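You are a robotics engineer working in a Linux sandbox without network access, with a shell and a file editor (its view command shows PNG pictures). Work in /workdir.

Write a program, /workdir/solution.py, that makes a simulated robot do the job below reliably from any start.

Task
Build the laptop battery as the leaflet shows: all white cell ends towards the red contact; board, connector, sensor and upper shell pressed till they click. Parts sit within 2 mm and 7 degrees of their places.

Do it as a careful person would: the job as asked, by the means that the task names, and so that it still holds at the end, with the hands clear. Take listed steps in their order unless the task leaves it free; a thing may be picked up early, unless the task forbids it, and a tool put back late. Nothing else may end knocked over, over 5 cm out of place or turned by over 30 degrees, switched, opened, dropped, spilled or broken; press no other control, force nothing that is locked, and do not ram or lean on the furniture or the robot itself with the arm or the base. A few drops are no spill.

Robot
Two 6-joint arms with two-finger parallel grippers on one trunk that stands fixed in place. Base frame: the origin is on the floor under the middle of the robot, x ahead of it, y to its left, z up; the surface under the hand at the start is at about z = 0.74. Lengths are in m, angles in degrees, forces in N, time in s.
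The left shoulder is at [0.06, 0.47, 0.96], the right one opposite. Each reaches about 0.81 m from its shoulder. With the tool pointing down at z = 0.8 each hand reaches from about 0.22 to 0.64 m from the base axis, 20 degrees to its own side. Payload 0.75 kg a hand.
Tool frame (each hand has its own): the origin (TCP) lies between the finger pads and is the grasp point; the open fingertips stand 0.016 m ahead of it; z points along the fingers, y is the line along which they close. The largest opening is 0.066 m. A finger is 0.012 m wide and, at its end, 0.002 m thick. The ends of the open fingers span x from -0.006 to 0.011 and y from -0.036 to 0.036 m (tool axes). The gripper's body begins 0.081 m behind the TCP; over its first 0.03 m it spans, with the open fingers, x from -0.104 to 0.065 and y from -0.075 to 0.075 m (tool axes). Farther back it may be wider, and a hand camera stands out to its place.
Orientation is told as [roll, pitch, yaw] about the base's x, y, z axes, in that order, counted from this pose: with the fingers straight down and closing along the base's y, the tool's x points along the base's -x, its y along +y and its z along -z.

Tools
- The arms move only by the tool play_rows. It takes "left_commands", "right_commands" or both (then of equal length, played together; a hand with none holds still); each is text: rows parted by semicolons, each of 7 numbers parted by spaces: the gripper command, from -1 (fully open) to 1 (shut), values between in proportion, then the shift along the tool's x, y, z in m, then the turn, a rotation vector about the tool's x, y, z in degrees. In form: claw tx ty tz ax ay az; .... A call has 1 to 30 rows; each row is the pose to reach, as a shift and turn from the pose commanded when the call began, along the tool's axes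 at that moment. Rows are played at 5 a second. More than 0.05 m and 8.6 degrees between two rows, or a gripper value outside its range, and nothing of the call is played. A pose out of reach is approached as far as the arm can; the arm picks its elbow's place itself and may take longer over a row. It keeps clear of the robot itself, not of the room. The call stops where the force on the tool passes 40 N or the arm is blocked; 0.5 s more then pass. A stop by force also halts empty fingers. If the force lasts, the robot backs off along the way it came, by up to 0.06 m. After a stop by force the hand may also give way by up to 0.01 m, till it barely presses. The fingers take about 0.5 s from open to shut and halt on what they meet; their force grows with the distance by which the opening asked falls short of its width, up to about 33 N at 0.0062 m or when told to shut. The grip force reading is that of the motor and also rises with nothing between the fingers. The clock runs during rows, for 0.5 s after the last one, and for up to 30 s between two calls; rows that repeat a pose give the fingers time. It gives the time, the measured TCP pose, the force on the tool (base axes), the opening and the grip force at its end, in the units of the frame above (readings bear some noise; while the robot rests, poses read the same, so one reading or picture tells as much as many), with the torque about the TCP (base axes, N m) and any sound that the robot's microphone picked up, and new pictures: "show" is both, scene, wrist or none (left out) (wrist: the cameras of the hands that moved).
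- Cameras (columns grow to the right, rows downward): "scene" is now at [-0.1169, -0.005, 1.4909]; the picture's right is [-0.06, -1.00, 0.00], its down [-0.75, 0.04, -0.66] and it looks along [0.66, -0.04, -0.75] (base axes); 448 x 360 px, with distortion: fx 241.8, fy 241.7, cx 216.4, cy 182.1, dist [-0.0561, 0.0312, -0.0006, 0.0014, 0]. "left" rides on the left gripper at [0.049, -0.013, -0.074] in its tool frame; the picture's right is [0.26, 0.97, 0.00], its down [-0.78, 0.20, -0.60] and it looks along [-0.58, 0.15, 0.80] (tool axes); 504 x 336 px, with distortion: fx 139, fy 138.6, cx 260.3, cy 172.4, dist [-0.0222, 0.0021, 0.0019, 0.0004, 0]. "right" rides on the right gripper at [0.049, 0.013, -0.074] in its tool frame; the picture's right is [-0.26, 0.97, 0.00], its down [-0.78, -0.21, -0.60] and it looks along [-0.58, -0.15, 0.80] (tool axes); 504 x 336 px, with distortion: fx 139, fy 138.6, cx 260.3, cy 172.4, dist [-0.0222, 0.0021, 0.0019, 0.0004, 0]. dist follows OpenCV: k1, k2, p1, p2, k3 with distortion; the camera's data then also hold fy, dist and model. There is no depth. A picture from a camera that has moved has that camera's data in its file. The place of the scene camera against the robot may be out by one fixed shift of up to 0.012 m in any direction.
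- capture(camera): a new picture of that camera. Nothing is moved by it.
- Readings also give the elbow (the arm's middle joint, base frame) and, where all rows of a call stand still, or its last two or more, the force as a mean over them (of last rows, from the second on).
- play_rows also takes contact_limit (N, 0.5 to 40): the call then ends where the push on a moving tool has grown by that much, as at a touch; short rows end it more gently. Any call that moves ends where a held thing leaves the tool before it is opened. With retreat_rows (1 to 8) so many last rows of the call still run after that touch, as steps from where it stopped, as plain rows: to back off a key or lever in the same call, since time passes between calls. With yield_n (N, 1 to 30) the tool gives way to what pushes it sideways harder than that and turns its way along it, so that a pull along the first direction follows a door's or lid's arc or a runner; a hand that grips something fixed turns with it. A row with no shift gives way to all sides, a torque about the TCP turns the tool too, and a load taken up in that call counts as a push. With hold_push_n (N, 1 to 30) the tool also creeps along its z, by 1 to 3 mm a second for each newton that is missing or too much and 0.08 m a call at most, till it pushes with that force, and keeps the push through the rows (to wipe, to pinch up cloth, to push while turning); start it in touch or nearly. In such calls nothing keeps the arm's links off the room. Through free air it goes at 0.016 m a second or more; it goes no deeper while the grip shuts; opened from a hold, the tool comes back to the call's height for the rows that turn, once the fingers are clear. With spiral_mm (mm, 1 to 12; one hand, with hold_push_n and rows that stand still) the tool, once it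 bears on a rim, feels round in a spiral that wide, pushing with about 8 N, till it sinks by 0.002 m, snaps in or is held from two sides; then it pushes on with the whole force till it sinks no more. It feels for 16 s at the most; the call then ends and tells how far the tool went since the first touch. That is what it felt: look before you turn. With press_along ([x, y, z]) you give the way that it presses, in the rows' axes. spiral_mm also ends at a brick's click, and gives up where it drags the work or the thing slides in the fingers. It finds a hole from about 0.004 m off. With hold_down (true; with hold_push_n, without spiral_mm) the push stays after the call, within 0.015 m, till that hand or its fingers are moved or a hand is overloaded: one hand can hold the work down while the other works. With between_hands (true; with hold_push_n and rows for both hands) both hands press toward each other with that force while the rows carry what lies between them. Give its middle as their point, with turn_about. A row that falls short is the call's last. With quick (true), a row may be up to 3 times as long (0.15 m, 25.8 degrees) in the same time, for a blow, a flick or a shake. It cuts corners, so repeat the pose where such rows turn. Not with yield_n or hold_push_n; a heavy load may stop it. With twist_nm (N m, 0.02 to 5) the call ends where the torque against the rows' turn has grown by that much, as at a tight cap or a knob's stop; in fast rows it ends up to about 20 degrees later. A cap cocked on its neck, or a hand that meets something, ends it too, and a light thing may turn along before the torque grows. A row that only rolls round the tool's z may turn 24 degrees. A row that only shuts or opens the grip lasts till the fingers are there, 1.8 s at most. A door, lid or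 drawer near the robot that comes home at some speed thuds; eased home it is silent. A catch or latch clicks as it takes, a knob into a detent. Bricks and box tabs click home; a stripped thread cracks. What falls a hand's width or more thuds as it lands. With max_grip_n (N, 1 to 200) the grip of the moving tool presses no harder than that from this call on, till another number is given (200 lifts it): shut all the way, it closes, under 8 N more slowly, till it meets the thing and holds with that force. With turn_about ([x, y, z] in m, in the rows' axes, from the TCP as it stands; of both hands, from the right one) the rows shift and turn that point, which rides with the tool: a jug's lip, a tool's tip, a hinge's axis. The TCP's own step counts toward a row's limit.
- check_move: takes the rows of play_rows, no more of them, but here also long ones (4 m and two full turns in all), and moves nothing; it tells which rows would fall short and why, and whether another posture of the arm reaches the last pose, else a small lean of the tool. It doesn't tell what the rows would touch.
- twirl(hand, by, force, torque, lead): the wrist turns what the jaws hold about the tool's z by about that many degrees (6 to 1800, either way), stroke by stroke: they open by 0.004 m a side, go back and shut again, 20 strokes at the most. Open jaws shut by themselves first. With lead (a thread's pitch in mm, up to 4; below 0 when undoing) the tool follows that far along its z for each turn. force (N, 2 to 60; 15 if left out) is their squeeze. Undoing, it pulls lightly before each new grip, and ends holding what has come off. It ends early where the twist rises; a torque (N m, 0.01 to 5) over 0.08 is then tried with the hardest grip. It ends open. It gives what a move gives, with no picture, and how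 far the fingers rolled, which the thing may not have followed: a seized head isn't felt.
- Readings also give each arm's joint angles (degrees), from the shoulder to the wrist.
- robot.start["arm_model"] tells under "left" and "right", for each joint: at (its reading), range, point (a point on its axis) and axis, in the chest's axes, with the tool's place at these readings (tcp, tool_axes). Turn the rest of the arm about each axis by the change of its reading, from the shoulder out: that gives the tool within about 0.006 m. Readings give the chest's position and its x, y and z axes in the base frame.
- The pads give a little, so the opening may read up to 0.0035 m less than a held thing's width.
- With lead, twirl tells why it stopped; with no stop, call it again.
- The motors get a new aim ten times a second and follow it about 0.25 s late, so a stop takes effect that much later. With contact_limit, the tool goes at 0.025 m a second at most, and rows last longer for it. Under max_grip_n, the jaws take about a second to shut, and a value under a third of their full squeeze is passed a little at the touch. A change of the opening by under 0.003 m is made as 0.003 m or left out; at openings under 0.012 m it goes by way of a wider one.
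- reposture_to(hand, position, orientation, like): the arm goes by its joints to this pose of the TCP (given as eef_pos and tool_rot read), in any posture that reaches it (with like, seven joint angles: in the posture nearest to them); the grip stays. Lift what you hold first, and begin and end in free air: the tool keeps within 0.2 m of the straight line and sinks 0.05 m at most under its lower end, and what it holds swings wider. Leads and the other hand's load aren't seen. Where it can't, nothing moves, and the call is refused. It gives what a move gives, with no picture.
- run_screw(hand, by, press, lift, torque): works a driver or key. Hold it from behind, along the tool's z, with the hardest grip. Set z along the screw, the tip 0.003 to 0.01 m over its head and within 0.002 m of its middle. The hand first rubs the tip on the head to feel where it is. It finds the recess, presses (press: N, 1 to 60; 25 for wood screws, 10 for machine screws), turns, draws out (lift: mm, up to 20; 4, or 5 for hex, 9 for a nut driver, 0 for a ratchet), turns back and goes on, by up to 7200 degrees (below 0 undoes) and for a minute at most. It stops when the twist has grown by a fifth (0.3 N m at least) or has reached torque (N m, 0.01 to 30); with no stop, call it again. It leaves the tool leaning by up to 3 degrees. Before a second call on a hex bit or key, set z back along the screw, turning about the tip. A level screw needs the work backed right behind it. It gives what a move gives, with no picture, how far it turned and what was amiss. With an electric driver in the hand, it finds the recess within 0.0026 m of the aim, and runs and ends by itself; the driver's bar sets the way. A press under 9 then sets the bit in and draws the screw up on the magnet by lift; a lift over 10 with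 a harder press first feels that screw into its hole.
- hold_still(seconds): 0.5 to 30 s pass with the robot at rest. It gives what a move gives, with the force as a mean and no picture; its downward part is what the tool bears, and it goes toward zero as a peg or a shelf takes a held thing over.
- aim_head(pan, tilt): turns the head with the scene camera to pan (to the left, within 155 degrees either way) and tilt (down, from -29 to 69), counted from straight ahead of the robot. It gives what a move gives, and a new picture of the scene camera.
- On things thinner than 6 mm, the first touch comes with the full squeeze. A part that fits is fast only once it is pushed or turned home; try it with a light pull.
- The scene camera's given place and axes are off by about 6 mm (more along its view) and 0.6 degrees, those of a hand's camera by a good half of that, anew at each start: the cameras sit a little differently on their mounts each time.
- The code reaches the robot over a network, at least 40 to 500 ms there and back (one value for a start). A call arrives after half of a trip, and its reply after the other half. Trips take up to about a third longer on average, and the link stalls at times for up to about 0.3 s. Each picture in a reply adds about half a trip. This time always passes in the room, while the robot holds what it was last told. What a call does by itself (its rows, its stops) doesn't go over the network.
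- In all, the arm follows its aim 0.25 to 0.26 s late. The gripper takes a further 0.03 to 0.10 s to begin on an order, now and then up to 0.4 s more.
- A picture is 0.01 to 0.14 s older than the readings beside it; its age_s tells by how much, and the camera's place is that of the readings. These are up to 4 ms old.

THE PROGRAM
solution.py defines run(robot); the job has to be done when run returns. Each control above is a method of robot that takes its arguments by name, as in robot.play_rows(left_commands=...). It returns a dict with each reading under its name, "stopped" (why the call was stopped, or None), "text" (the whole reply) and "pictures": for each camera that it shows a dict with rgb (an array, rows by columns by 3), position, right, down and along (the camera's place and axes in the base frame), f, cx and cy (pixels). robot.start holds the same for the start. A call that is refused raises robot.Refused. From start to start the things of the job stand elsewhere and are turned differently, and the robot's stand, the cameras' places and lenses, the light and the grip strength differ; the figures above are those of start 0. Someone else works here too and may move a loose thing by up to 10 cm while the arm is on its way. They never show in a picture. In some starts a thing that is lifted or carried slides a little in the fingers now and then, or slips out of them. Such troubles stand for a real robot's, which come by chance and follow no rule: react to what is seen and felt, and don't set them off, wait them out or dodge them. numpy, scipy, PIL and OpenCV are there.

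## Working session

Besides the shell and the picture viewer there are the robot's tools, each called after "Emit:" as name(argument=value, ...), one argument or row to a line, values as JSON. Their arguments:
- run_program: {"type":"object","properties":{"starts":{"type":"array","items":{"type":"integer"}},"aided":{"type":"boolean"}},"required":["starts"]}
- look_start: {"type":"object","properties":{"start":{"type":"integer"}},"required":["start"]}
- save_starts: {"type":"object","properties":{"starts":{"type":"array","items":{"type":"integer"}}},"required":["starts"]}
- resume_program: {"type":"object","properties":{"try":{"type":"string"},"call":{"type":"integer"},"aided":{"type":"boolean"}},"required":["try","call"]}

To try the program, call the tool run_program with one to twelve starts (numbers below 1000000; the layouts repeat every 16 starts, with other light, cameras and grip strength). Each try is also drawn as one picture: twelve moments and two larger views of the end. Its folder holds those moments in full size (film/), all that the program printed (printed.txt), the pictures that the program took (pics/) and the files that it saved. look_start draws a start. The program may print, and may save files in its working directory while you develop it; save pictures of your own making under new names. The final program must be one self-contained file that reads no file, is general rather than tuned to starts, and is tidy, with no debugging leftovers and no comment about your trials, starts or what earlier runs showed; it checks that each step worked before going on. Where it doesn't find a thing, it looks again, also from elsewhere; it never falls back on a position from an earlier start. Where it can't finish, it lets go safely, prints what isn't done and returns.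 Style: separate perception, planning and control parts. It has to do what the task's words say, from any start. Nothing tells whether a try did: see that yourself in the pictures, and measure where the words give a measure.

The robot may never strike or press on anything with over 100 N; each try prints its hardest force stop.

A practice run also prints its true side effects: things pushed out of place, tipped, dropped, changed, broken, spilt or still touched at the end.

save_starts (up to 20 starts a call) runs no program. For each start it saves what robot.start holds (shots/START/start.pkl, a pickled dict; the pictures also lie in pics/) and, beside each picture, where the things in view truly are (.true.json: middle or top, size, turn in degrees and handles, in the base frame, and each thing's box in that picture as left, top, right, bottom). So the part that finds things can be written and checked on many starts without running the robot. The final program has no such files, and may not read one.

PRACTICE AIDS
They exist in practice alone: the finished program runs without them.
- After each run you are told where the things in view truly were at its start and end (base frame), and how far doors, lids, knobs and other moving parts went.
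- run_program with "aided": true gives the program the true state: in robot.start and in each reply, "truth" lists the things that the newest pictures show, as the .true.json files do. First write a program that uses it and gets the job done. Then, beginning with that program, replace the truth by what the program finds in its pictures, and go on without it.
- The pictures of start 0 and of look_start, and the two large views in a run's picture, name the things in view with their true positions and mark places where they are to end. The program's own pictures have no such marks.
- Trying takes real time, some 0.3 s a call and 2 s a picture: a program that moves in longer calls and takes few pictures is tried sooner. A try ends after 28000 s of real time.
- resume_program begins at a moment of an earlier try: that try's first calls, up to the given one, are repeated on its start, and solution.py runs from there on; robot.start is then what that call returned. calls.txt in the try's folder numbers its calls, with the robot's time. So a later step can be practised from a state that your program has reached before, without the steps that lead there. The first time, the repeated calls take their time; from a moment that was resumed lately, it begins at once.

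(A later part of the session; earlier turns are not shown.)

```bash
cd /workdir; cat src/d_find.py; sed -n '955,1030p' runs/023_start127/log.txt | cut -c1-220
```

```text
# ======================================================================================
# Perception: what is known of the things on the table
# ======================================================================================

class Part:
    """One part: loose, held by an arm, or seated in the lower shell."""

    def __init__(self, kind, T):
        self.kind, self.lying = kind, T
        self.holder = self.in_hand = self.width = None
        self.place, self.confirmed, self.shaky = None, False, False
        self.tries = self.regrasps = self.presses = 0
        self.doubt()

    def doubt(self):
        """Leave it open which way round it is."""
        self.twins, self.evidence = self.kind.twins, np.zeros(len(self.kind.twins))

    @property
    def undecided(self):
        return len(self.twins) > 1 and np.ptp(self.evidence) < 6

    @property
    def pose(self):
        return self.holder.tool @ self.in_hand if self.holder else self.lying

    @property
    def grip(self):
        """How far along it from its middle it is held."""
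        return (inv(self.in_hand) @ TIP)[1, 3]

    def levelled(self):
        """Its pose if it lies flat."""
        T = self.lying
        if self.kind is CELL:
            turned = swing(T[:3, 1], unit(T[:3, 1] * (1, 1, 0)))
        else:
            up = T[:3, np.abs(T[2, :3]).argmax()]
            turned = swing(up * np.sign(up[2]), Z)
        return about(shift(T[:3, 3]), to_vector(turned)) @ T

    def at_rest(self):
        """Its pose, no deeper in the table than a hand may be out; contacts and the upper shell never lie askew."""
        kind, T = self.kind, self.levelled() if self.kind in (*CONTACTS, LID) else self.lying
        low = T[2, 3] - (kind.half[0] if kind is CELL else kind.half[np.abs(T[2, :3]).argmax()])
        return shift(max(TABLE_Z - 1.3 - low, 0) * Z) @ T

    def toppled(self):
        """How it would lie after falling to either side, if it stands on a narrow side."""
        T, half = self.at_rest(), self.kind.half
        if self.kind in (CELL, LID) or abs(T[2, 0]) > 0.5:
            return []
        height, across = self.kind.height(T), unit(T[:3, 0] * (1, 1, 0))
        foot = shift(T[:3, 3] - height * Z)
        return [about(foot @ shift(k * half[0] * across), np.r_[0, 0, 0, 90 * k * np.cross(Z, across)]) @ T for k in (-1, 1)]

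    def reframe(self, spin):
        """Give the part other axes, as one of its symmetries allows."""
        self.lying = self.lying @ spin
        if self.holder:
            self.in_hand = self.in_hand @ spin

    def grasped(self, arm, width):
        """The shutting fingers bring the part in line with themselves."""
        T = inv(arm.tool) @ self.lying
        axes = T[:3, :3]
        if self.kind is CELL:
            across = unit(Y - axes[:, 1] * axes[1, 1])
        else:
            across = axes[:, np.abs(axes[1]).argmax()]
        T = about(shift(T[:3, 3]), to_vector(swing(across * np.sign(across[1]), Y))) @ T
        T[1, 3] = 0
        self.holder, self.in_hand, self.width, self.confirmed = arm, T, width, True
        self.tries = self.presses = 0

    def released(self):
        self.lying, self.holder, self.shaky = self.pose, None, True

    @property
    def dropped(self):
        return self.holder.gap < (SHUT if self.kind is BOARD else 0.45 * self.width)


class Sighting(collections.namedtuple("Sighting", "kind pose share agreement twins evidence")):
    """A fitted pose, how well tones and edges bear it out, and which other ways round the part may be."""

    @property
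    def seen(self):
        if self.kind is LID:
            return self.agreement > 0.3
        if self.kind is BRIDGE:
            return self.share + 6 * self.agreement > 1.9
        return self.share > 0.15 or self.share > -0.3 and self.agreement > 0.15

    @property
    def score(self):
        return self.share + 2 * self.agreement


def calibrate_camera(arm, views):
    """Find how the camera truly sits on the hand, from the fingers in its pictures."""
    def sight(view):
        return view, lambda x: fingers(view.pose @ inv(arm.mount @ from_vector(x)), view.gap), ()

    fit = Fit([sight(view) for view in views], [3, 3, 9, 0.35, 0.35, 0.35]).search().search((1.6, 0.8), 300).refine()
    trace_fit("mount " + arm.side, fit)  #dev
    arm.mount = arm.mount @ from_vector(fit.x)


class Bench:
    """The lower shell in its nest, which all positions are told against, the parts and the rest."""

    def __init__(self):
        self.shell, self.play, self.clutter = None, np.zeros(3), None
        self.parts, self.decoys, self.last_seen = [], [], {}

    def seat(self, place):
        return self.shell @ place

    def seat_part(self, part, place):
        part.place, part.lying = place, self.seat(place)

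    def nest(self, play):
        return self.shell @ from_vector([play[0], play[1], 0, 0, 0, play[2]])

    @property
    def fixture(self):
        return [(SHELL, self.shell), (NEST, self.nest(self.play))]

    def in_shell(self, part):
        return (np.abs(apply(inv(self.shell), part.pose[:3, 3])[:2]) < (36, 125)).all()

    def flat_pose(self, part):
        """How a part lies if it lies flat on the table or a rest; None where the ground is uneven."""
        T, cloud, clutter = part.levelled(), part.kind.cloud, self.clutter
        if self.in_shell(part) or clearance(apply(T, cloud), self.fixture) < 0:
            return None
        on_table = clutter.at(clutter.ground, apply(T, cloud)).max() < TABLE_Z + 2.5
        on_rest = clutter.at(clutter.ground, apply(T, 0.4 * cloud)).min() > TABLE_Z + 5
        T[2, 3] = TABLE_Z + REST_HEIGHT * on_rest + part.kind.height(T)
        return T if on_table or on_rest else None

    def solids(self, but=None):
        """What stands in the way of a hand; the shell is told in full for a part that lies in it."""
        fine = but and not but.holder and self.in_shell(but)
        shell = self.fixture if fine else [(SHELL_SOLID, self.shell)]
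        return shell + [(TRUNK, UPRIGHT)] + [(part.kind.solid, part.lying) for part in self.parts
                                             if part is not but and not part.holder]

    def around(self, view, but=None):
        """The bodies that may hide something in a hand's picture, or lie behind it."""
        return view.hand + [(part.kind.shape, part.pose) for part in self.parts if part is not but]

    def liking(self, kind, laid_out, points, on_rest):
        """How likely a part is at some points: near the shell, near where it was, and contacts on their rest."""
        def beyond(spot, radius):
            return (np.linalg.norm((points - spot)[..., :2], axis=-1) - radius).clip(0) / 200

        lost = [beyond(spot, 120).clip(max=0.3) for spot in self.last_seen.get(kind, [])]
        return 0.4 * on_rest * (laid_out and kind in CONTACTS) - beyond(self.shell[:3, 3], 370) - (np.min(lost, 0) if lost else 0)

    def take_stock(self, views, kinds, laid_out):
        """Find the parts that are missing in the list, as they are laid out or as they may have fallen.
        Things that have been mistaken for one count less."""
        listed = [(part.kind.shape, part.pose) for part in self.parts]
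        if laid_out:
            survey = Survey(views, listed + [(SHELL_SOLID, self.shell)])
        else:
            survey = Survey(views, [], listed + self.fixture) if LID in kinds else Survey(views, listed, self.fixture)
        for kind in kinds:
            missing, liking = len(kind.places) - len(self.of_kind(kind)), functools.partial(self.liking, kind, laid_out)
            found = [(score - 0.2 * sum(k is kind and distance(T, D)[0] < 15 for k, D in self.decoys), T)
                     for mark in kind.marks[:1 if laid_out else 2] if missing
                     for score, T in survey.find(kind, mark, missing + 5, liking)]
            found.sort(key=lambda one: -one[0])
            note("found", kind.name, [(round(s, 2), *T[:3, 3].round()) for s, T in found[:missing + 4]])  #dev
            for score, T in found:
                others = self.of_kind(kind)
                if score > 0.1 and len(others) < len(kind.places) and all(distance(T, one.pose)[0] > 14 for one in others):
                    self.parts.append(Part(kind, T))
                    self.parts[-1].confirmed, self.parts[-1].shaky = score > 0.75, not laid_out
        self.clutter = self.clutter or survey.clutter(self.solids())

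    def count_seated(self, views):
        """Strike off the parts whose colour is not seen in their places, and tell whether all are there."""
        survey, count = Survey(views, []), len(self.parts)
        for part in [part for part in self.parts if part.place is not None and part.kind not in CONTACTS]:
            half = part.kind.half
            top = apply(part.lying, level(np.linspace(-3, 3, 7), np.linspace(-0.6, 0.6, 9) * half[1], half[2] - 1))
            shown = survey.plan(part.kind.marks[0].colour, top).mean(1).max()
            note("inspect", part.kind.name, "%.2f" % shown)  #dev
            if shown < 0.1:
                self.lose(part)
        return len(self.parts) == count

    def of_kind(self, kind):
        return [part for part in self.parts if part.kind is kind]

    def calibrate(self, arm, views):
        """Calibrate an arm afresh by its pictures of the shell, the plainest first; give the share that do not fit."""
        arm.calibration, missed = Calibration(arm.chain), views
        for wide, least in (True, 0.33), (True, 0.3), (True, 0.25), (False, 0.2):
            missed = [view for view in missed if not self.register(view, wide, least)]
        return len(missed) / len(views)

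    def fit_shell(self, view, wide=False):
        """Fit the shell and its nest to a hand's picture; the first six numbers tell how far out the arm is."""
        tool, doubt = view.arm.place(view).tool, view.arm.calibration.doubt()

        def place(x):
            back = about(tool, -doubt @ x[:6])
            return [(SHELL, back @ self.shell), (NEST, back @ self.nest(self.play + x[6:]))]

        fit = Fit([(view, place, self.around(view))], [1] * 6 + [0.3, 0.3, 0.1], reach=330.0 if wide else 240.0)
        if wide:
            fit.search((6.0, 3.0, 1.6), 4000)
        fit.search((1.6, 0.8), 300).refine()
        trace_fit("shell " + view.arm.side, fit)  #dev
        return fit

    def shell_lifted(self, view):
        return np.linalg.norm(self.fit_shell(view).x[:6]) > 3.3

    def register(self, view, wide=False, least=0.2):
        """Correct an arm's calibration by the shell in one of its pictures, and tell whether that fits well enough."""
        arm, fit = view.arm, self.fit_shell(view, wide)
        if fit.agreement < least or fit.length < 300:
            return False
        doubt = arm.calibration.doubt()
        found = np.linalg.solve(doubt, to_vector(inv(from_vector(-doubt @ fit.x[:6]))))
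        floor = np.linalg.inv(doubt) * 0.05
        covariance = np.linalg.inv(np.eye(6) + np.linalg.inv(4 * fit.covariance[:6, :6] + floor @ floor.T))
        arm.calibration.learn(found, covariance)
        self.play = (self.play + fit.x[6:]).clip(-1.5, 1.5)
        arm.place(view)
        return True

    def follow(self, part, views, spread, bodies, tag):
        """Fit bodies(x, twin), of which the first is the part, and weigh which way round it is."""
        def fitted(twin, x=None):
            sights = [(view, lambda x: bodies(x, twin), self.around(view, part) + self.fixture)
                      for view in views]
            fit = Fit(sights, spread, x)
            (fit.search(swarm=600) if x is None else fit).refine()
            body, *beside = bodies(fit.x, twin)
            evidence, share = likeness(views[-1], body, beside + sights[-1][2], 0.7) or (0.0, 0.0)
            if part.kind is CONNECTOR:
                evidence = pins_seen(views[-1], body[1], beside + sights[-1][2])
            elif part.kind is LID:
                evidence = window_seen(views[-1], body[1], beside + sights[-1][2])
            elif part.kind is CELL:
                evidence = 600 * fit.agreement + 120 * share
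            return fit, body[1], evidence, share

        fits = [fitted(UPRIGHT)]
        fits += [fitted(twin, None if part.kind is CELL else fits[0][0].x) for twin in part.twins[1:]]
        evidence = part.evidence + [evidence for _, _, evidence, _ in fits]
        order = np.argsort(-evidence, kind="stable")
        order = order[evidence[order] > evidence.max() - 150]
        fit, T, _, share = fits[order[0]]
        trace_fit("%s %s" % (tag, part.kind.name), fit, "share %.2f" % share, evidence - evidence.max())  #dev
        found = Sighting(part.kind, T, share, fit.agreement, inv(part.twins[order[0]]) @ part.twins[order], evidence[order])
        trace_case(self, part, views, spread, bodies, tag, T, found.seen)  #dev
        return found

    def locate(self, part, views, spread):
        """Fit a part that lies free to pictures of it, and tell whether it is there. Most likely it lies flat.
        It may have fallen over, and a long one may have been pushed along its length."""
        kind, outside, rough = part.kind, not self.in_shell(part), spread[0] > 5
        if kind is MINUS and outside:
            views = [without_rests(view) for view in views]
        if kind is LID or kind in CONTACTS and outside:
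            spread = np.minimum(spread, (20, 20, 2.5, 1, 1 if outside else 4, 20))

        def fitted(start, spread):
            return self.follow(part, views, spread, lambda x, twin: [
                (kind.shape, about(shift(start[:3, 3]), x) @ start @ twin)], "lying")

        start, flat = part.at_rest(), self.flat_pose(part)
        found = fitted(start, spread)
        if flat is not None:
            start, spread = flat, np.minimum(spread, (20, 20, 1.2, 1, 1, 20))
            level = fitted(start, spread)
            found = level if level.score > found.score - 0.2 else found
        if found.score < 1.7 and kind.half[1] > 30 and rough and (kind is LID or outside):
            step, count = min(0.4 * kind.half[1], 25), 3 if kind is LID else 2
            pushed = max((fitted(start @ shift(0, k * step, 0), spread) for k in range(-count, count + 1) if k),
                         key=lambda sighting: sighting.score)
            found = pushed if pushed.score > found.score + 0.2 and pushed.agreement > found.agreement else found
        for start in part.toppled() if outside and (part.shaky or rough) else ():
            fallen = fitted(start, (6, 6, 3, 1, 1, 10))
            if fallen.share > 0.3 and fallen.agreement > found.agreement and fallen.score > found.score + 0.1:
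                found = fallen
        seen = found.seen and (part.confirmed or found.score > min(1.5 * part.kind.plain, 0.6))
        if seen:
            part.lying, part.twins, part.evidence, part.shaky = found.pose, found.twins, found.evidence, False
            part.lying = part.lying if self.in_shell(part) else part.at_rest()
            part.confirmed |= found.score > 1
        return seen

    def locate_held(self, part, view, spread):
        """Fit the way in which a part sits in the fingers; the spread is told at their tips."""
        def bodies(x, twin):
            return [(part.kind.shape, view.tool @ about(TIP, x) @ part.in_hand @ twin)]

        found = self.follow(part, [view], spread, bodies, "held")
        part.in_hand, part.twins, part.evidence = inv(view.tool) @ found.pose, found.twins, found.evidence

    def locate_offered(self, part, views, spread):
        """Where the taking arm, by its own calibration, sees a part that the other hand holds;
        the spread is told along the taker's axes. A thin part seen edge-on fits in several places side by side."""
        start, axes = part.lying, views[-1].tool[:3, :3]

        def fitted(aside):
            def bodies(x, twin):
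                T = shift(aside * axes[:, 1]) @ about(pose(axes, start[:3, 3]), x[:6]) @ start
                held = inv(about(TIP, x[6:]) @ part.in_hand)
                return [(part.kind.shape, T @ twin)] + fingers(T @ held, part.holder.gap + 1)

            return self.follow(part, views, np.r_[spread, 0.7, 0.3, 0.7, 2, 2, 1], bodies, "offered")

        found = max(map(fitted, (0, -3, 3) if part.kind is BOARD else (0,)), key=lambda sighting: sighting.score)
        part.lying, part.twins, part.evidence = found.pose, found.twins, found.evidence
        part.in_hand = part.in_hand @ min(part.kind.twins, key=lambda twin: distance(start @ twin, part.lying)[1])

    def lose(self, part):
        """Strike a part from the list: it is not where or what it was thought to be."""
        if part.holder or part.confirmed:
            self.last_seen.setdefault(part.kind, []).insert(0, part.pose[:3, 3])
        self.decoys += [] if part.holder else [(part.kind, part.lying)]
        self.parts.remove(part)
        part.holder = None

    def offset(self, part, place):
        """How far the ends of a part are from where they belong: aside, along and up."""
        seat = self.seat(place)
        ends = np.outer((-1, 1), part.kind.half[1] * Y)
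        offsets = [apply(inv(seat) @ part.pose @ spin, ends) - ends for spin in part.kind.alike[:2]]
        return min(offsets, key=np.linalg.norm)
[874 1614] inspect battery cell 0.95
[874 1614] inspect battery cell 0.96
[874 1614] inspect battery cell 0.96
[874 1614] inspect battery cell 0.94
[874 1614] === STEP 13 upper battery shell cpu 227
[874 1614] plan upper battery shell 6.4 (left,False) (left,False) [560.9 64.5 747.5]
[877 1627]   window 44 shown 1.00
[877 1627]  fit 339 lying upper battery shell agr 0.50 len 772 [1.3 -1.8 -0.4 0.0 0.3 -2.8] share 0.70 [0.0 -120.0]
[877 1627]    truth lying err [0.1 -1.3 0.1] tool [1.3 0.0 0.2] start off 1.3 tilt 0 
[877 1627]   window 140 shown 1.00
[877 1627]  fit 340 lying upper battery shell agr 0.33 len 816 [5.6 -16.5 -0.7 -0.3 0.6 -2.7] share -0.04 [-120.0 0.0]
[877 1627]    truth lying err [6.5 -10.7 0.0] tool [11.1 -5.4 1.9] start off 75.6 tilt 0 
[877 1627]   window 120 shown 1.00
[877 1627]  fit 341 lying upper battery shell agr 0.37 len 786 [3.3 3.2 -0.5 -0.2 0.5 -2.7] share 0.06 [-120.0 0.0]
[877 1627]    truth lying err [6.8 -15.8 0.1] tool [16.2 -5.2 2.8] start off 50.6 tilt 0 
[877 1627]   window 110 shown 1.00
[877 1627]  fit 342 lying upper battery shell agr 0.45 len 645 [2.7 -6.6 -0.5 -0.3 0.5 -2.8] share 0.46 [-9.8 0.0]
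[877 1627]    truth lying err [8.8 -50.5 0.3] tool [50.4 -3.6 8.6] start off 25.6 tilt 0 
[877 1627]   window 44 shown 1.00
[877 1627]  fit 343 lying upper battery shell agr 0.50 len 772 [-1.4 23.0 -0.5 0.0 0.3 -2.8] share 0.70 [0.0 -120.0]
[877 1627]    truth lying err [0.1 -1.3 0.0] tool [1.3 0.0 0.2] start off 24.4 tilt 0 
[877 1627]   window 101 shown 1.00
[877 1627]  fit 344 lying upper battery shell agr 0.34 len 438 [-1.8 9.1 -0.4 -0.2 0.2 -2.9] share 0.46 [-120.0 0.0]
[877 1627]    truth lying err [11.9 -109.4 0.3] tool [108.4 -0.6 18.8] start off 49.4 tilt 0 
[877 1627]   window 100 shown 1.00
[877 1627]  fit 345 lying upper battery shell agr 0.02 len 241 [0.8 4.8 -1.4 -0.0 -0.0 -2.6] share -0.12 [-120.0 0.0]
[877 1627]    truth lying err [17.5 -138.6 -0.9] tool [137.4 -3.2 25.1] start off 74.4 tilt 0 UNSEEN
[878 1631]   window 11 shown 1.00
[878 1631]  fit 346 lying upper battery shell agr 0.51 len 1637 [-0.0 0.1 -0.1 -0.1 0.6 0.0] share 0.54 [0.0 -240.0]
[878 1631]    truth lying err [0.1 -1.2 -0.0] tool [1.2 0.0 0.3] start off 1.3 tilt 0 
[883 1638] at the grasp left [-0.8 -0.0 -0.4]
[884 1639] gap 54.8 of 56.0
[885 1641]   window 54 shown 1.00
[885 1641]  fit 347 held upper battery shell agr 0.49 len 939 [0.3 -0.0 -0.1 -1.0 0.1 0.2] share 0.42 [0.0]
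[885 1641]    truth held err [0.3 -0.6 -0.5] tool [0.5 -0.3 0.6] start off 1.0 tilt 0 
[885 1641] plan upper battery shell 5.0 (left,False) (left,False) [563.3 63.4 770.5]
[887 1650]   window 55 shown 1.00
[887 1650]  fit 348 held upper battery shell agr 0.55 len 938 [-0.0 0.1 0.2 -0.8 0.1 -0.2] share 0.63 [0.0]
[887 1650]    truth held err [0.3 0.7 0.7] tool [0.7 0.4 -0.6] start off 1.1 tilt 0 
[893 1659]   window 41 shown 1.00
[893 1659]  fit 349 lying upper battery shell agr 0.51 len 838 [-0.3 0.1 1.1 0.6 -0.2 0.0] share 0.70 [0.0]
[893 1659]    truth lying err [0.1 1.1 1.0] tool [1.2 0.3 -0.9] start off 1.1 tilt 0 
[893 1659] plan upper battery shell 1.6 (left,False) [342.1 60.1 748.0]
[894 1661]   window 30 shown 1.00
[894 1661]  fit 350 lying upper battery shell agr 0.54 len 871 [-0.3 0.2 -0.3 0.6 -0.1 0.0] share 0.78 [0.0]
[894 1661]    truth lying err [-0.2 1.3 0.8] tool [1.3 0.1 -0.8] start off 1.5 tilt 0 
[895 1663]   window 24 shown 1.00
[895 1663]  fit 351 lying upper battery shell agr 0.55 len 1856 [0.2 0.0 -0.1 0.8 -0.6 0.0] share 0.75 [0.0]
[895 1663]    truth lying err [0.0 1.3 0.7] tool [1.3 0.3 -0.7] start off 1.5 tilt 0 
[900 1669] at the grasp left [0.8 0.1 -0.1]
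[901 1671] gap 54.8 of 56.0
[902 1673]   window 52 shown 1.00
[902 1673]  fit 352 held upper battery shell agr 0.61 len 1049 [-0.5 0.0 0.3 -0.8 0.7 -0.1] share 0.63 [0.0]
[902 1673]    truth held err [-0.0 0.2 0.4] tool [0.2 0.0 -0.4] start off 1.0 tilt 0 
[902 1673] plan upper battery shell 0.8 (left,False) [341.0 61.2 771.4]
[903 1675]  fit 353 shell left agr 0.15 len 936 [-1.7 -1.8 0.6 -0.8 -1.7 -1.6]
[903 1675]   window 36 shown 1.00
[903 1675]  fit 354 held upper battery shell agr 0.59 len 1050 [0.2 -0.1 -0.2 0.7 -0.1 -0.0] share 0.74 [0.0]
[903 1675]    truth held err [0.2 0.2 0.0] tool [0.2 0.2 -0.0] start off 0.3 tilt 1 
[914 1688] lid hover [-0.7 0.1 3.6 -0.6 0.2 7.3 -0.8 0.2 7.8 -0.8 0.2 11.5]
[915 1690] lid corner [-1.0 -0.6 1.5 0.7 -0.5 4.5 -1.1 -0.1 5.5 0.5 -0.1 8.5]
[916 1691] lid drawn [2.5 -2.3 1.7 3.0 -2.2 5.8 2.4 -2.1 6.0 2.8 -2.0 10.1]
[917 1692] lid edge [3.2 -3.0 1.7 2.9 -3.0 5.0 3.0 -3.0 6.3 2.8 -3.0 9.6]
[918 1694] lid folded [3.1 -4.4 4.1 3.2 -4.4 5.7 3.1 -4.4 5.0 3.2 -4.4 6.6]
[919 1695]  fit 355 shell left agr -0.26 len 39 [-0.0 -0.2 0.2 0.1 0.1 0.2]
[919 1695]   window 33 shown 1.00
[919 1695]  fit 356 held upper battery shell agr 0.57 len 1054 [-0.1 0.0 -0.1 -0.1 -0.8 0.0] share 0.84 [0.0]
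[919 1695]    truth held err [-0.1 -0.6 -0.2] tool [-0.6 -0.1 0.2] start off 0.6 tilt 2 
[919 1695] lid seen [3.0 -3.3 3.0 -1.0 -3.2 6.9 3.0 -4.3 3.7 -1.0 -4.2 7.6]
[920 1697] press 6 reads 16 [-0.5 0.1 -0.2]
[921 1698] press 8 reads 13 [-0.9 0.8 -2.5]
[922 1699] press 10 reads 15 [-0.7 0.8 -2.5]
[923 1700] press 12 reads 19 [-0.6 0.9 -2.6]
[924 1701] press 14 reads 18 [-0.7 0.9 -2.6]
[925 1702] press 16 reads 24 [-0.8 1.0 -2.7]
[926 1703] press 18 reads 22 [-0.9 1.1 -2.7]
```

```bash
cd /workdir; sed -n '1030,1250p' runs/023_start127/log.txt | grep -v "window\|fit .* shell left" | cut -c1-200; sed -n '925,1015p' runs/023_start127/calls.txt | cut -c1-200 | head -5
```

```text
[926 1703] press 18 reads 22 [-0.9 1.1 -2.7]
[927 1704] press 20 reads 26 [-1.0 1.2 -2.8]
[928 1705] press 22 reads 27 [-1.0 1.3 -2.8]
[929 1706] press 24 reads 27 [-1.1 1.3 -2.9]
[930 1707] press 26 reads 30 [-1.1 1.6 -3.0]
[930 1707] lid pressed [2.1 -1.6 1.4 -2.3 -1.5 2.2 2.1 -2.7 2.4 -2.3 -2.6 3.2]
[936 1714] lid hover [-0.3 1.3 4.6 0.3 1.3 7.5 -0.4 1.4 8.8 0.1 1.5 11.8]
[937 1715] lid corner [-1.4 0.3 -0.2 -0.9 0.3 3.6 -1.5 0.5 3.8 -1.0 0.5 7.6]
[938 1717] lid drawn [0.8 -1.1 -0.7 0.5 -1.0 3.8 0.7 -1.1 3.4 0.4 -1.0 7.9]
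[939 1718] lid edge [0.6 -0.9 0.3 0.9 -0.9 2.1 0.5 -0.8 4.3 0.7 -0.8 6.1]
[940 1720] lid folded [0.9 -1.0 0.8 1.3 -1.0 1.0 0.9 -0.9 1.1 1.3 -0.9 1.3]
[941 1721]  fit 358 held upper battery shell agr 0.57 len 1046 [-0.1 -0.1 -0.2 0.2 0.4 0.1] share 0.83 [0.0]
[941 1721]    truth held err [0.5 -0.3 0.2] tool [-0.3 0.5 -0.2] start off 0.6 tilt 0 
[941 1721] lid seen [0.4 -0.3 1.4 0.6 -0.3 -0.0 0.4 -0.2 1.4 0.6 -0.2 -0.0]
[942 1723] press 6 reads 19 [-0.1 0.3 -0.1]
[943 1724] press 8 reads 19 [-0.0 0.2 -0.4]
[944 1725] press 10 reads 21 [-0.2 0.4 -0.3]
[945 1726] press 12 reads 19 [-0.3 0.6 0.0]
[946 1727] press 14 reads 22 [-0.3 0.6 -0.2]
[947 1728] press 16 reads 23 [-0.5 0.9 -0.2]
[948 1729] SOUND ['heard: snap']
[948 1729] press 18 reads 23 [-0.4 0.9 -0.7]
[948 1729] lid pressed [0.3 0.7 0.6 -0.1 0.7 -0.8 0.3 0.6 0.8 -0.1 0.6 -0.6]
[950 1732] SOUND ['heard: pop']
[958 1758]  fit 363 lying upper battery shell agr 0.65 len 2074 [-0.4 0.5 -0.8 -0.5 -0.4 -0.1] share 0.96 [0.0]
[958 1758]    truth lying err [-0.4 0.5 -0.3] tool [-0.6 -0.4 -0.1] start off 0.5 tilt 0 
[958 1758] review upper battery shell [-0.7 0.5 2.1 -0.2 0.5 0.4] True
[962 1771]  fit 364 shell right agr 0.69 len 1694 [1.3 -0.3 0.7 1.0 -0.7 0.1]
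[962 1771]  fit 365 lying upper battery shell agr 0.45 len 1196 [0.8 -0.5 0.7 -0.7 -0.7 0.1] share 0.78 [0.0]
[962 1771]    truth lying err [0.4 0.0 0.4] tool [0.4 -0.1 -0.3] start off 0.7 tilt 0 
[969 1780] press 6 reads 14 [-0.1 -0.6 -0.8]
[970 1780] press 8 reads 14 [-0.2 -0.6 -1.0]
[971 1782] press 10 reads 14 [-0.3 -0.8 -0.9]
[972 1783] press 12 reads 19 [-0.3 -1.0 -1.0]
[973 1784] press 14 reads 27 [-0.1 -1.3 -1.0]
[974 1785] press 16 reads 20 [-1.5 -2.4 -1.0]
[975 1786] press 18 reads 26 [-1.7 -2.7 -1.2]
[976 1787] press 20 reads 30 [-1.7 -3.0 -1.4]
[977 1788] press 22 reads 25 [-1.9 -3.5 -1.8]
[978 1789] SOUND ['heard: snap']
[978 1789] press 24 reads 36 [-1.7 -3.5 -2.1]
[979 1790] SOUND ['heard: pop']
[981 1793]  fit 366 shell right agr 0.72 len 887 [0.7 -0.5 0.4 0.2 -0.6 0.1]
[989 1820]  fit 370 lying upper battery shell agr 0.63 len 2065 [-0.3 0.1 -0.8 -0.3 -0.5 0.1] share 0.96 [0.0]
[989 1820]    truth lying err [0.7 0.1 -0.3] tool [0.4 -0.3 0.6] start off 1.1 tilt 0 
[989 1820] review upper battery shell [-0.2 0.1 1.8 -0.5 0.1 0.5] True
[993 1833]  fit 371 shell right agr 0.59 len 1463 [0.7 -0.6 0.7 0.6 -0.8 0.1]
[993 1833]  fit 372 lying upper battery shell agr 0.43 len 1132 [0.9 -0.4 0.9 -0.8 -0.6 -0.0] share 0.72 [0.0]
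[993 1833]    truth lying err [1.6 -0.4 0.5] tool [1.6 0.2 -0.4] start off 0.8 tilt 0 
[999 1841] press 6 reads 10 [-0.4 -0.3 -0.6]
[1000 1842] press 8 reads 14 [-0.7 -0.8 -0.6]
[1001 1843] press 10 reads 23 [-0.5 -0.9 -0.8]
[1002 1844] press 12 reads 24 [-0.5 -1.2 -0.8]
[1003 1845] press 14 reads 18 [-0.7 -1.5 -1.0]
[1004 1846] press 16 reads 30 [-0.6 -1.5 -1.1]
[1005 1847] press 18 reads 21 [-0.9 -1.7 -1.2]
[1006 1848] press 20 reads 22 [-1.1 -1.9 -1.4]
[1007 1849] press 22 reads 25 [-1.1 -2.0 -1.4]
[1008 1850] press 24 reads 28 [-1.2 -2.2 -1.5]
[1009 1851] SOUND ['heard: snap']
[1009 1851] press 26 reads 32 [-1.8 -3.0 -1.7]
[1010 1852] SOUND ['heard: pop']
[1012 1855]  fit 373 shell right agr 0.74 len 1168 [0.9 -0.3 0.6 -0.1 -0.1 0.3]
[1020 1882]  fit 377 lying upper battery shell agr 0.62 len 2009 [0.3 0.1 -1.2 -0.3 -0.7 0.1] share 0.95 [0.0]
[1020 1882]    truth lying err [1.3 0.1 -0.7] tool [0.8 -0.6 1.1] start off 1.1 tilt 0 
[1020 1882] review upper battery shell [0.6 0.1 1.5 0.1 0.1 0.2] True
[1024 1896]  fit 378 shell right agr 0.68 len 1156 [0.7 -0.7 0.7 0.8 -0.6 -0.1]
[1024 1896]  fit 379 lying upper battery shell agr 0.44 len 1157 [-0.1 -0.2 0.9 -0.7 -0.6 -0.0] share 0.77 [0.0]
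[1024 1896]    truth lying err [1.2 -0.1 0.3] tool [1.3 0.0 -0.1] start off 1.5 tilt 0 
[1031 1904] press 6 reads 14 [-1.8 -1.5 -0.5]
[1032 1905] press 8 reads 21 [-1.9 -1.9 -0.8]
[1033 1906] press 10 reads 22 [-1.9 -1.9 -0.9]
[1034 1907] press 12 reads 25 [-1.7 -2.0 -0.7]
[1035 1908] press 14 reads 17 [-3.0 -3.0 -1.0]
[1036 1909] SOUND ['heard: snap']
[1036 1909] press 16 reads 25 [-3.2 -2.9 -2.2]
[1039 1913]  fit 380 shell right agr 0.58 len 1123 [0.5 -0.2 0.0 0.2 -0.6 0.3]
[1041 1919] real 2592 cpu 250
925 1703.3 s play_rows
926 1704.3 s play_rows
927 1705.3 s play_rows
928 1706.3 s play_rows
929 1707.3 s play_rows
```

```bash
cd /workdir; grep -n "plan\|TROUBLE\|gap\|truth held\|found\|STEP\|pull" runs/023_start118/log.txt | cut -c1-190 | sed -n '1,150p'; sed -n '1,178p' src/b_models.py | grep -n "BRIDGE\|MINUS\|PLUS" 
```

```text
15:[33 108] found minus contact (0.99,345,-72,755) (0.57,408,-82,755) (0.37,608,428,749) (0.36,502,95,749) (0.28,502,65,749)
16:[33 108] found bridge contact (1.32,342,-120,754) (0.96,410,-75,755) (0.19,438,350,755) (0.17,428,358,755) (-0.16,430,-68,755) (-0.33,388,-62,755)
17:[33 108] found plus contact (0.77,405,-122,755) (0.2,435,-208,749) (-0.08,425,-132,755) (-0.1,425,-112,755) (-0.23,388,-112,755)
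18:[33 108] found control board (1.11,326,32,743) (-0.37,364,-6,743) (-0.8,337,-15,743) (-0.8,407,-329,743) (-0.96,294,66,743)
19:[33 108] found connector (1.59,560,245,743) (-0.26,440,-450,743) (-0.48,512,570,743) (-0.86,495,90,743) (-1,495,38,747)
20:[33 108] found heat sensor (1.15,492,-188,743) (0.27,445,-260,743) (-0.05,360,5,743) (-0.09,288,52,743) (-0.09,310,40,743)
21:[33 108] found battery cell (1.55,428,332,755) (1.4,373,122,749) (1.3,295,116,749) (1.08,477,255,749) (1,304,344,751) (0.95,610,337,749) (-0.38,445,239,749) (-0.4,500,271,750) (-0.71,416,
22:[33 108] found upper battery shell (1.59,538,102,748) (0.01,617,77,748) (-0.22,538,166,748) (-0.32,622,233,748) (-0.63,624,179,748)
23:[33 108] === STEP 0 minus contact cpu 46
24:[33 108] plan minus contact 2.2 (left,False) [345.0 -72.5 754.6]
29:[36 147] TROUBLE the minus contact is not where it was seen
30:[49 188] found minus contact (0.73,345,-75,755) (0.44,402,25,749) (0.43,445,10,751) (0.2,460,12,744) (0.14,400,-80,755)
31:[49 188] plan minus contact 3.3 (left,False) [345.0 -75.0 755.0]
41:[56 210] TROUBLE the fingers do not get to the minus contact
42:[58 214] plan minus contact 4.1 (left,False) [345.0 -71.6 755.9]
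52:[68 234] TROUBLE the fingers do not get to the minus contact
53:[70 237] plan minus contact 4.2 (right,False) (left,False) [344.1 -74.6 759.0]
54:[70 237] pull right [340.4 -92.6 782.0] [0.0 0.0 -1.0] [2.4 63.0 -0.0]
61:[78 261] pulled [2.4 -2.5 4.1]
64:[82 267] plan minus contact 1.4 (left,False) [347.8 -32.4 747.7]
67:[85 278] TROUBLE the minus contact is not where it was seen
68:[106 341] found minus contact (0.69,408,-65,755) (0.52,405,-115,755) (0.5,340,-108,753) (0.32,405,45,749) (0.22,345,-48,755)
69:[106 341] plan minus contact 4.3 (right,False) (left,False) [407.5 -65.0 755.0]
81:[112 365] gap 38.9 of 40.0
83:[113 367]    truth held err [63.5 -23.1 28.9] tool [14.8 -66.0 -28.7] start off 72.4 tilt 112 UNSEEN
84:[113 367] plan minus contact 4.2 (right,False) (left,False) [411.5 -63.1 779.9]
86:[114 372]    truth held err [-65.8 29.1 20.1] tool [61.4 10.2 -41.3] start off 74.4 tilt 112 UNSEEN
93:[120 383] TROUBLE the minus contact is not where it was seen
94:[140 442] found minus contact (0.61,342,-48,755) (0.53,420,25,751) (0.41,460,15,744) (0.4,338,-105,753) (0.17,395,-112,755)
95:[140 442] plan minus contact 2.5 (left,False) [342.5 -47.5 754.5]
105:[149 467] gap 0.0 of 4.0
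106:[149 467] TROUBLE the fingers have not got the minus contact
107:[151 471] plan minus contact 2.7 (left,False) [348.0 -49.2 754.4]
114:[153 478] plan minus contact 3.9 (right,False) (left,True) [348.8 -35.4 750.5]
120:[161 498] gap 29.4 of 40.0
121:[161 498] TROUBLE the fingers have not got the minus contact
122:[163 502] plan minus contact 3.8 (right,False) (left,True) [349.0 -37.9 752.6]
123:[163 502] pull right [342.0 -62.6 769.5] [0.0 0.0 -1.0] [4.2 25.7 -0.0]
126:[168 518] pulled [3.2 -1.2 4.7]
129:[172 524] plan minus contact 3.8 (right,False) (left,True) [351.4 -34.6 747.9]
135:[181 545] gap 38.9 of 40.0
137:[182 547]    truth held err [-0.3 -1.3 -0.4] tool [-1.4 -0.1 0.4] start off 2.9 tilt 90 
138:[182 547] plan minus contact 2.9 (right,False) (left,True) [352.7 -35.3 773.6]
140:[183 550]    truth held err [-0.2 -0.5 -0.8] tool [-0.8 -0.4 0.5] start off 1.0 tilt 59 
146:[191 569] gap 3.0 of 4.0
148:[195 578]    truth held err [-0.5 -2.6 1.5] tool [-0.8 2.6 1.4] start off 3.1 tilt 62 
149:[195 578] plan minus contact 0.6 (left,False) [405.5 -33.6 836.5]
152:[197 585]    truth held err [-0.9 0.4 -0.7] tool [0.8 0.4 0.8] start off 1.1 tilt 9 
155:[198 588]    truth held err [-1.6 0.2 -1.3] tool [1.4 0.2 1.5] start off 2.1 tilt 8 
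165:[206 602]    truth held err [-2.1 0.9 -1.6] tool [2.1 0.9 1.5] start off 2.8 tilt 2 
171:[210 611] === STEP 1 bridge contact cpu 94
172:[210 611] plan bridge contact 4.2 (right,False) (left,False) [410.0 -75.0 755.0]
178:[221 637] gap 0.0 of 40.0
179:[221 637] TROUBLE the fingers have not got the bridge contact
180:[223 641] plan bridge contact 4.2 (right,False) (left,False) [411.0 -60.9 753.6]
187:[225 648] TROUBLE the bridge contact is not where it was seen
188:[227 653] plan bridge contact 4.3 (right,False) (left,False) [342.5 -120.0 753.8]
194:[234 669] gap 38.9 of 40.0
196:[235 670]    truth held err [-0.1 -0.1 -1.7] tool [0.2 0.1 1.7] start off 1.8 tilt 0 
197:[235 670] plan bridge contact 3.7 (right,False) (left,False) [342.9 -100.1 780.3]
199:[236 675]    truth held err [-0.1 -1.4 -1.6] tool [-0.0 -1.4 1.6] start off 2.1 tilt 3 
206:[242 686] plan bridge contact 4.2 (right,False) (left,True) [281.7 -13.0 741.9]
212:[248 698] gap 39.2 of 40.0
214:[249 700]    truth held err [0.1 -0.8 0.1] tool [-0.3 -0.8 -0.1] start off 0.8 tilt 90 UNSEEN
215:[249 700] plan bridge contact 7.2 (right,False) (right,False) (left,True) [282.1 -10.8 767.1]
217:[250 704]    truth held err [0.0 -0.9 -0.3] tool [-0.8 -0.4 0.2] start off 1.3 tilt 86 
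220:[256 714] plan bridge contact 4.4 (right,False) (left,True) [288.0 -18.2 745.4]
226:[264 733] gap 0.0 of 40.0
227:[264 733] TROUBLE the fingers have not got the bridge contact
228:[266 736] plan bridge contact 4.7 (right,False) (left,True) [288.6 -18.9 744.4]
234:[274 753] gap 38.9 of 40.0
236:[275 755]    truth held err [-0.5 0.1 0.5] tool [0.4 -0.3 -0.5] start off 0.6 tilt 90 
237:[275 755] plan bridge contact 8.2 (right,False) (right,False) (left,True) [306.5 -14.9 767.5]
239:[276 758]    truth held err [-0.4 -0.0 0.6] tool [0.2 -0.4 -0.6] start off 0.7 tilt 85 
242:[282 768] plan bridge contact 5.2 (right,False) (left,True) [288.5 -15.9 744.8]
248:[291 782] gap 38.9 of 40.0
250:[292 784]    truth held err [-0.3 -0.2 -0.5] tool [-0.1 -0.3 0.5] start off 1.5 tilt 85 
251:[292 784] plan bridge contact inf None [286.7 -16.2 769.5]
252:[292 784] TROUBLE there is no room for the bridge contact
253:[293 787] plan bridge contact inf None [286.1 -16.4 789.1]
254:[293 787] TROUBLE there is no room for the bridge contact
255:[294 789] plan bridge contact inf None [285.6 -16.6 809.0]
256:[294 789] TROUBLE there is no room for the bridge contact
257:[295 792] plan bridge contact inf None [285.4 -17.5 827.8]
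258:[295 792] TROUBLE there is no room for the bridge contact
259:[296 795] plan bridge contact inf None [284.4 -18.4 847.3]
260:[296 795] TROUBLE there is no room for the bridge contact
261:[297 797] plan bridge contact inf None [283.8 -19.1 866.5]
262:[297 797] TROUBLE there is no room for the bridge contact
263:[298 800] plan bridge contact inf None [283.5 -19.5 885.2]
264:[298 800] TROUBLE there is no room for the bridge contact
265:[299 802] plan bridge contact inf None [283.3 -20.4 904.1]
266:[299 802] TROUBLE there is no room for the bridge contact
267:[300 805] plan bridge contact inf None [282.3 -21.1 923.3]
268:[300 805] TROUBLE there is no room for the bridge contact
269:[301 808] plan bridge contact inf None [282.1 -22.2 942.2]
270:[301 808] TROUBLE there is no room for the bridge contact
271:[302 810] plan bridge contact inf None [281.6 -22.5 960.9]
272:[302 810] TROUBLE there is no room for the bridge contact
273:[303 813] plan bridge contact inf None [281.6 -22.3 980.8]
274:[303 813] TROUBLE there is no room for the bridge contact
275:[304 815] plan bridge contact inf None [280.9 -22.7 1000.5]
276:[304 815] TROUBLE there is no room for the bridge contact
277:[305 818] plan bridge contact inf None [280.2 -24.0 1020.4]
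278:[305 818] TROUBLE there is no room for the bridge contact
161:MINUS = contact("minus contact", grey(50), [105], plain=0.2)
162:BRIDGE = contact("bridge contact", WHITE, [35, -35], 0.13)
163:PLUS = contact("plus contact", RED, [-105])
177:CONTACTS = MINUS, BRIDGE, PLUS
```

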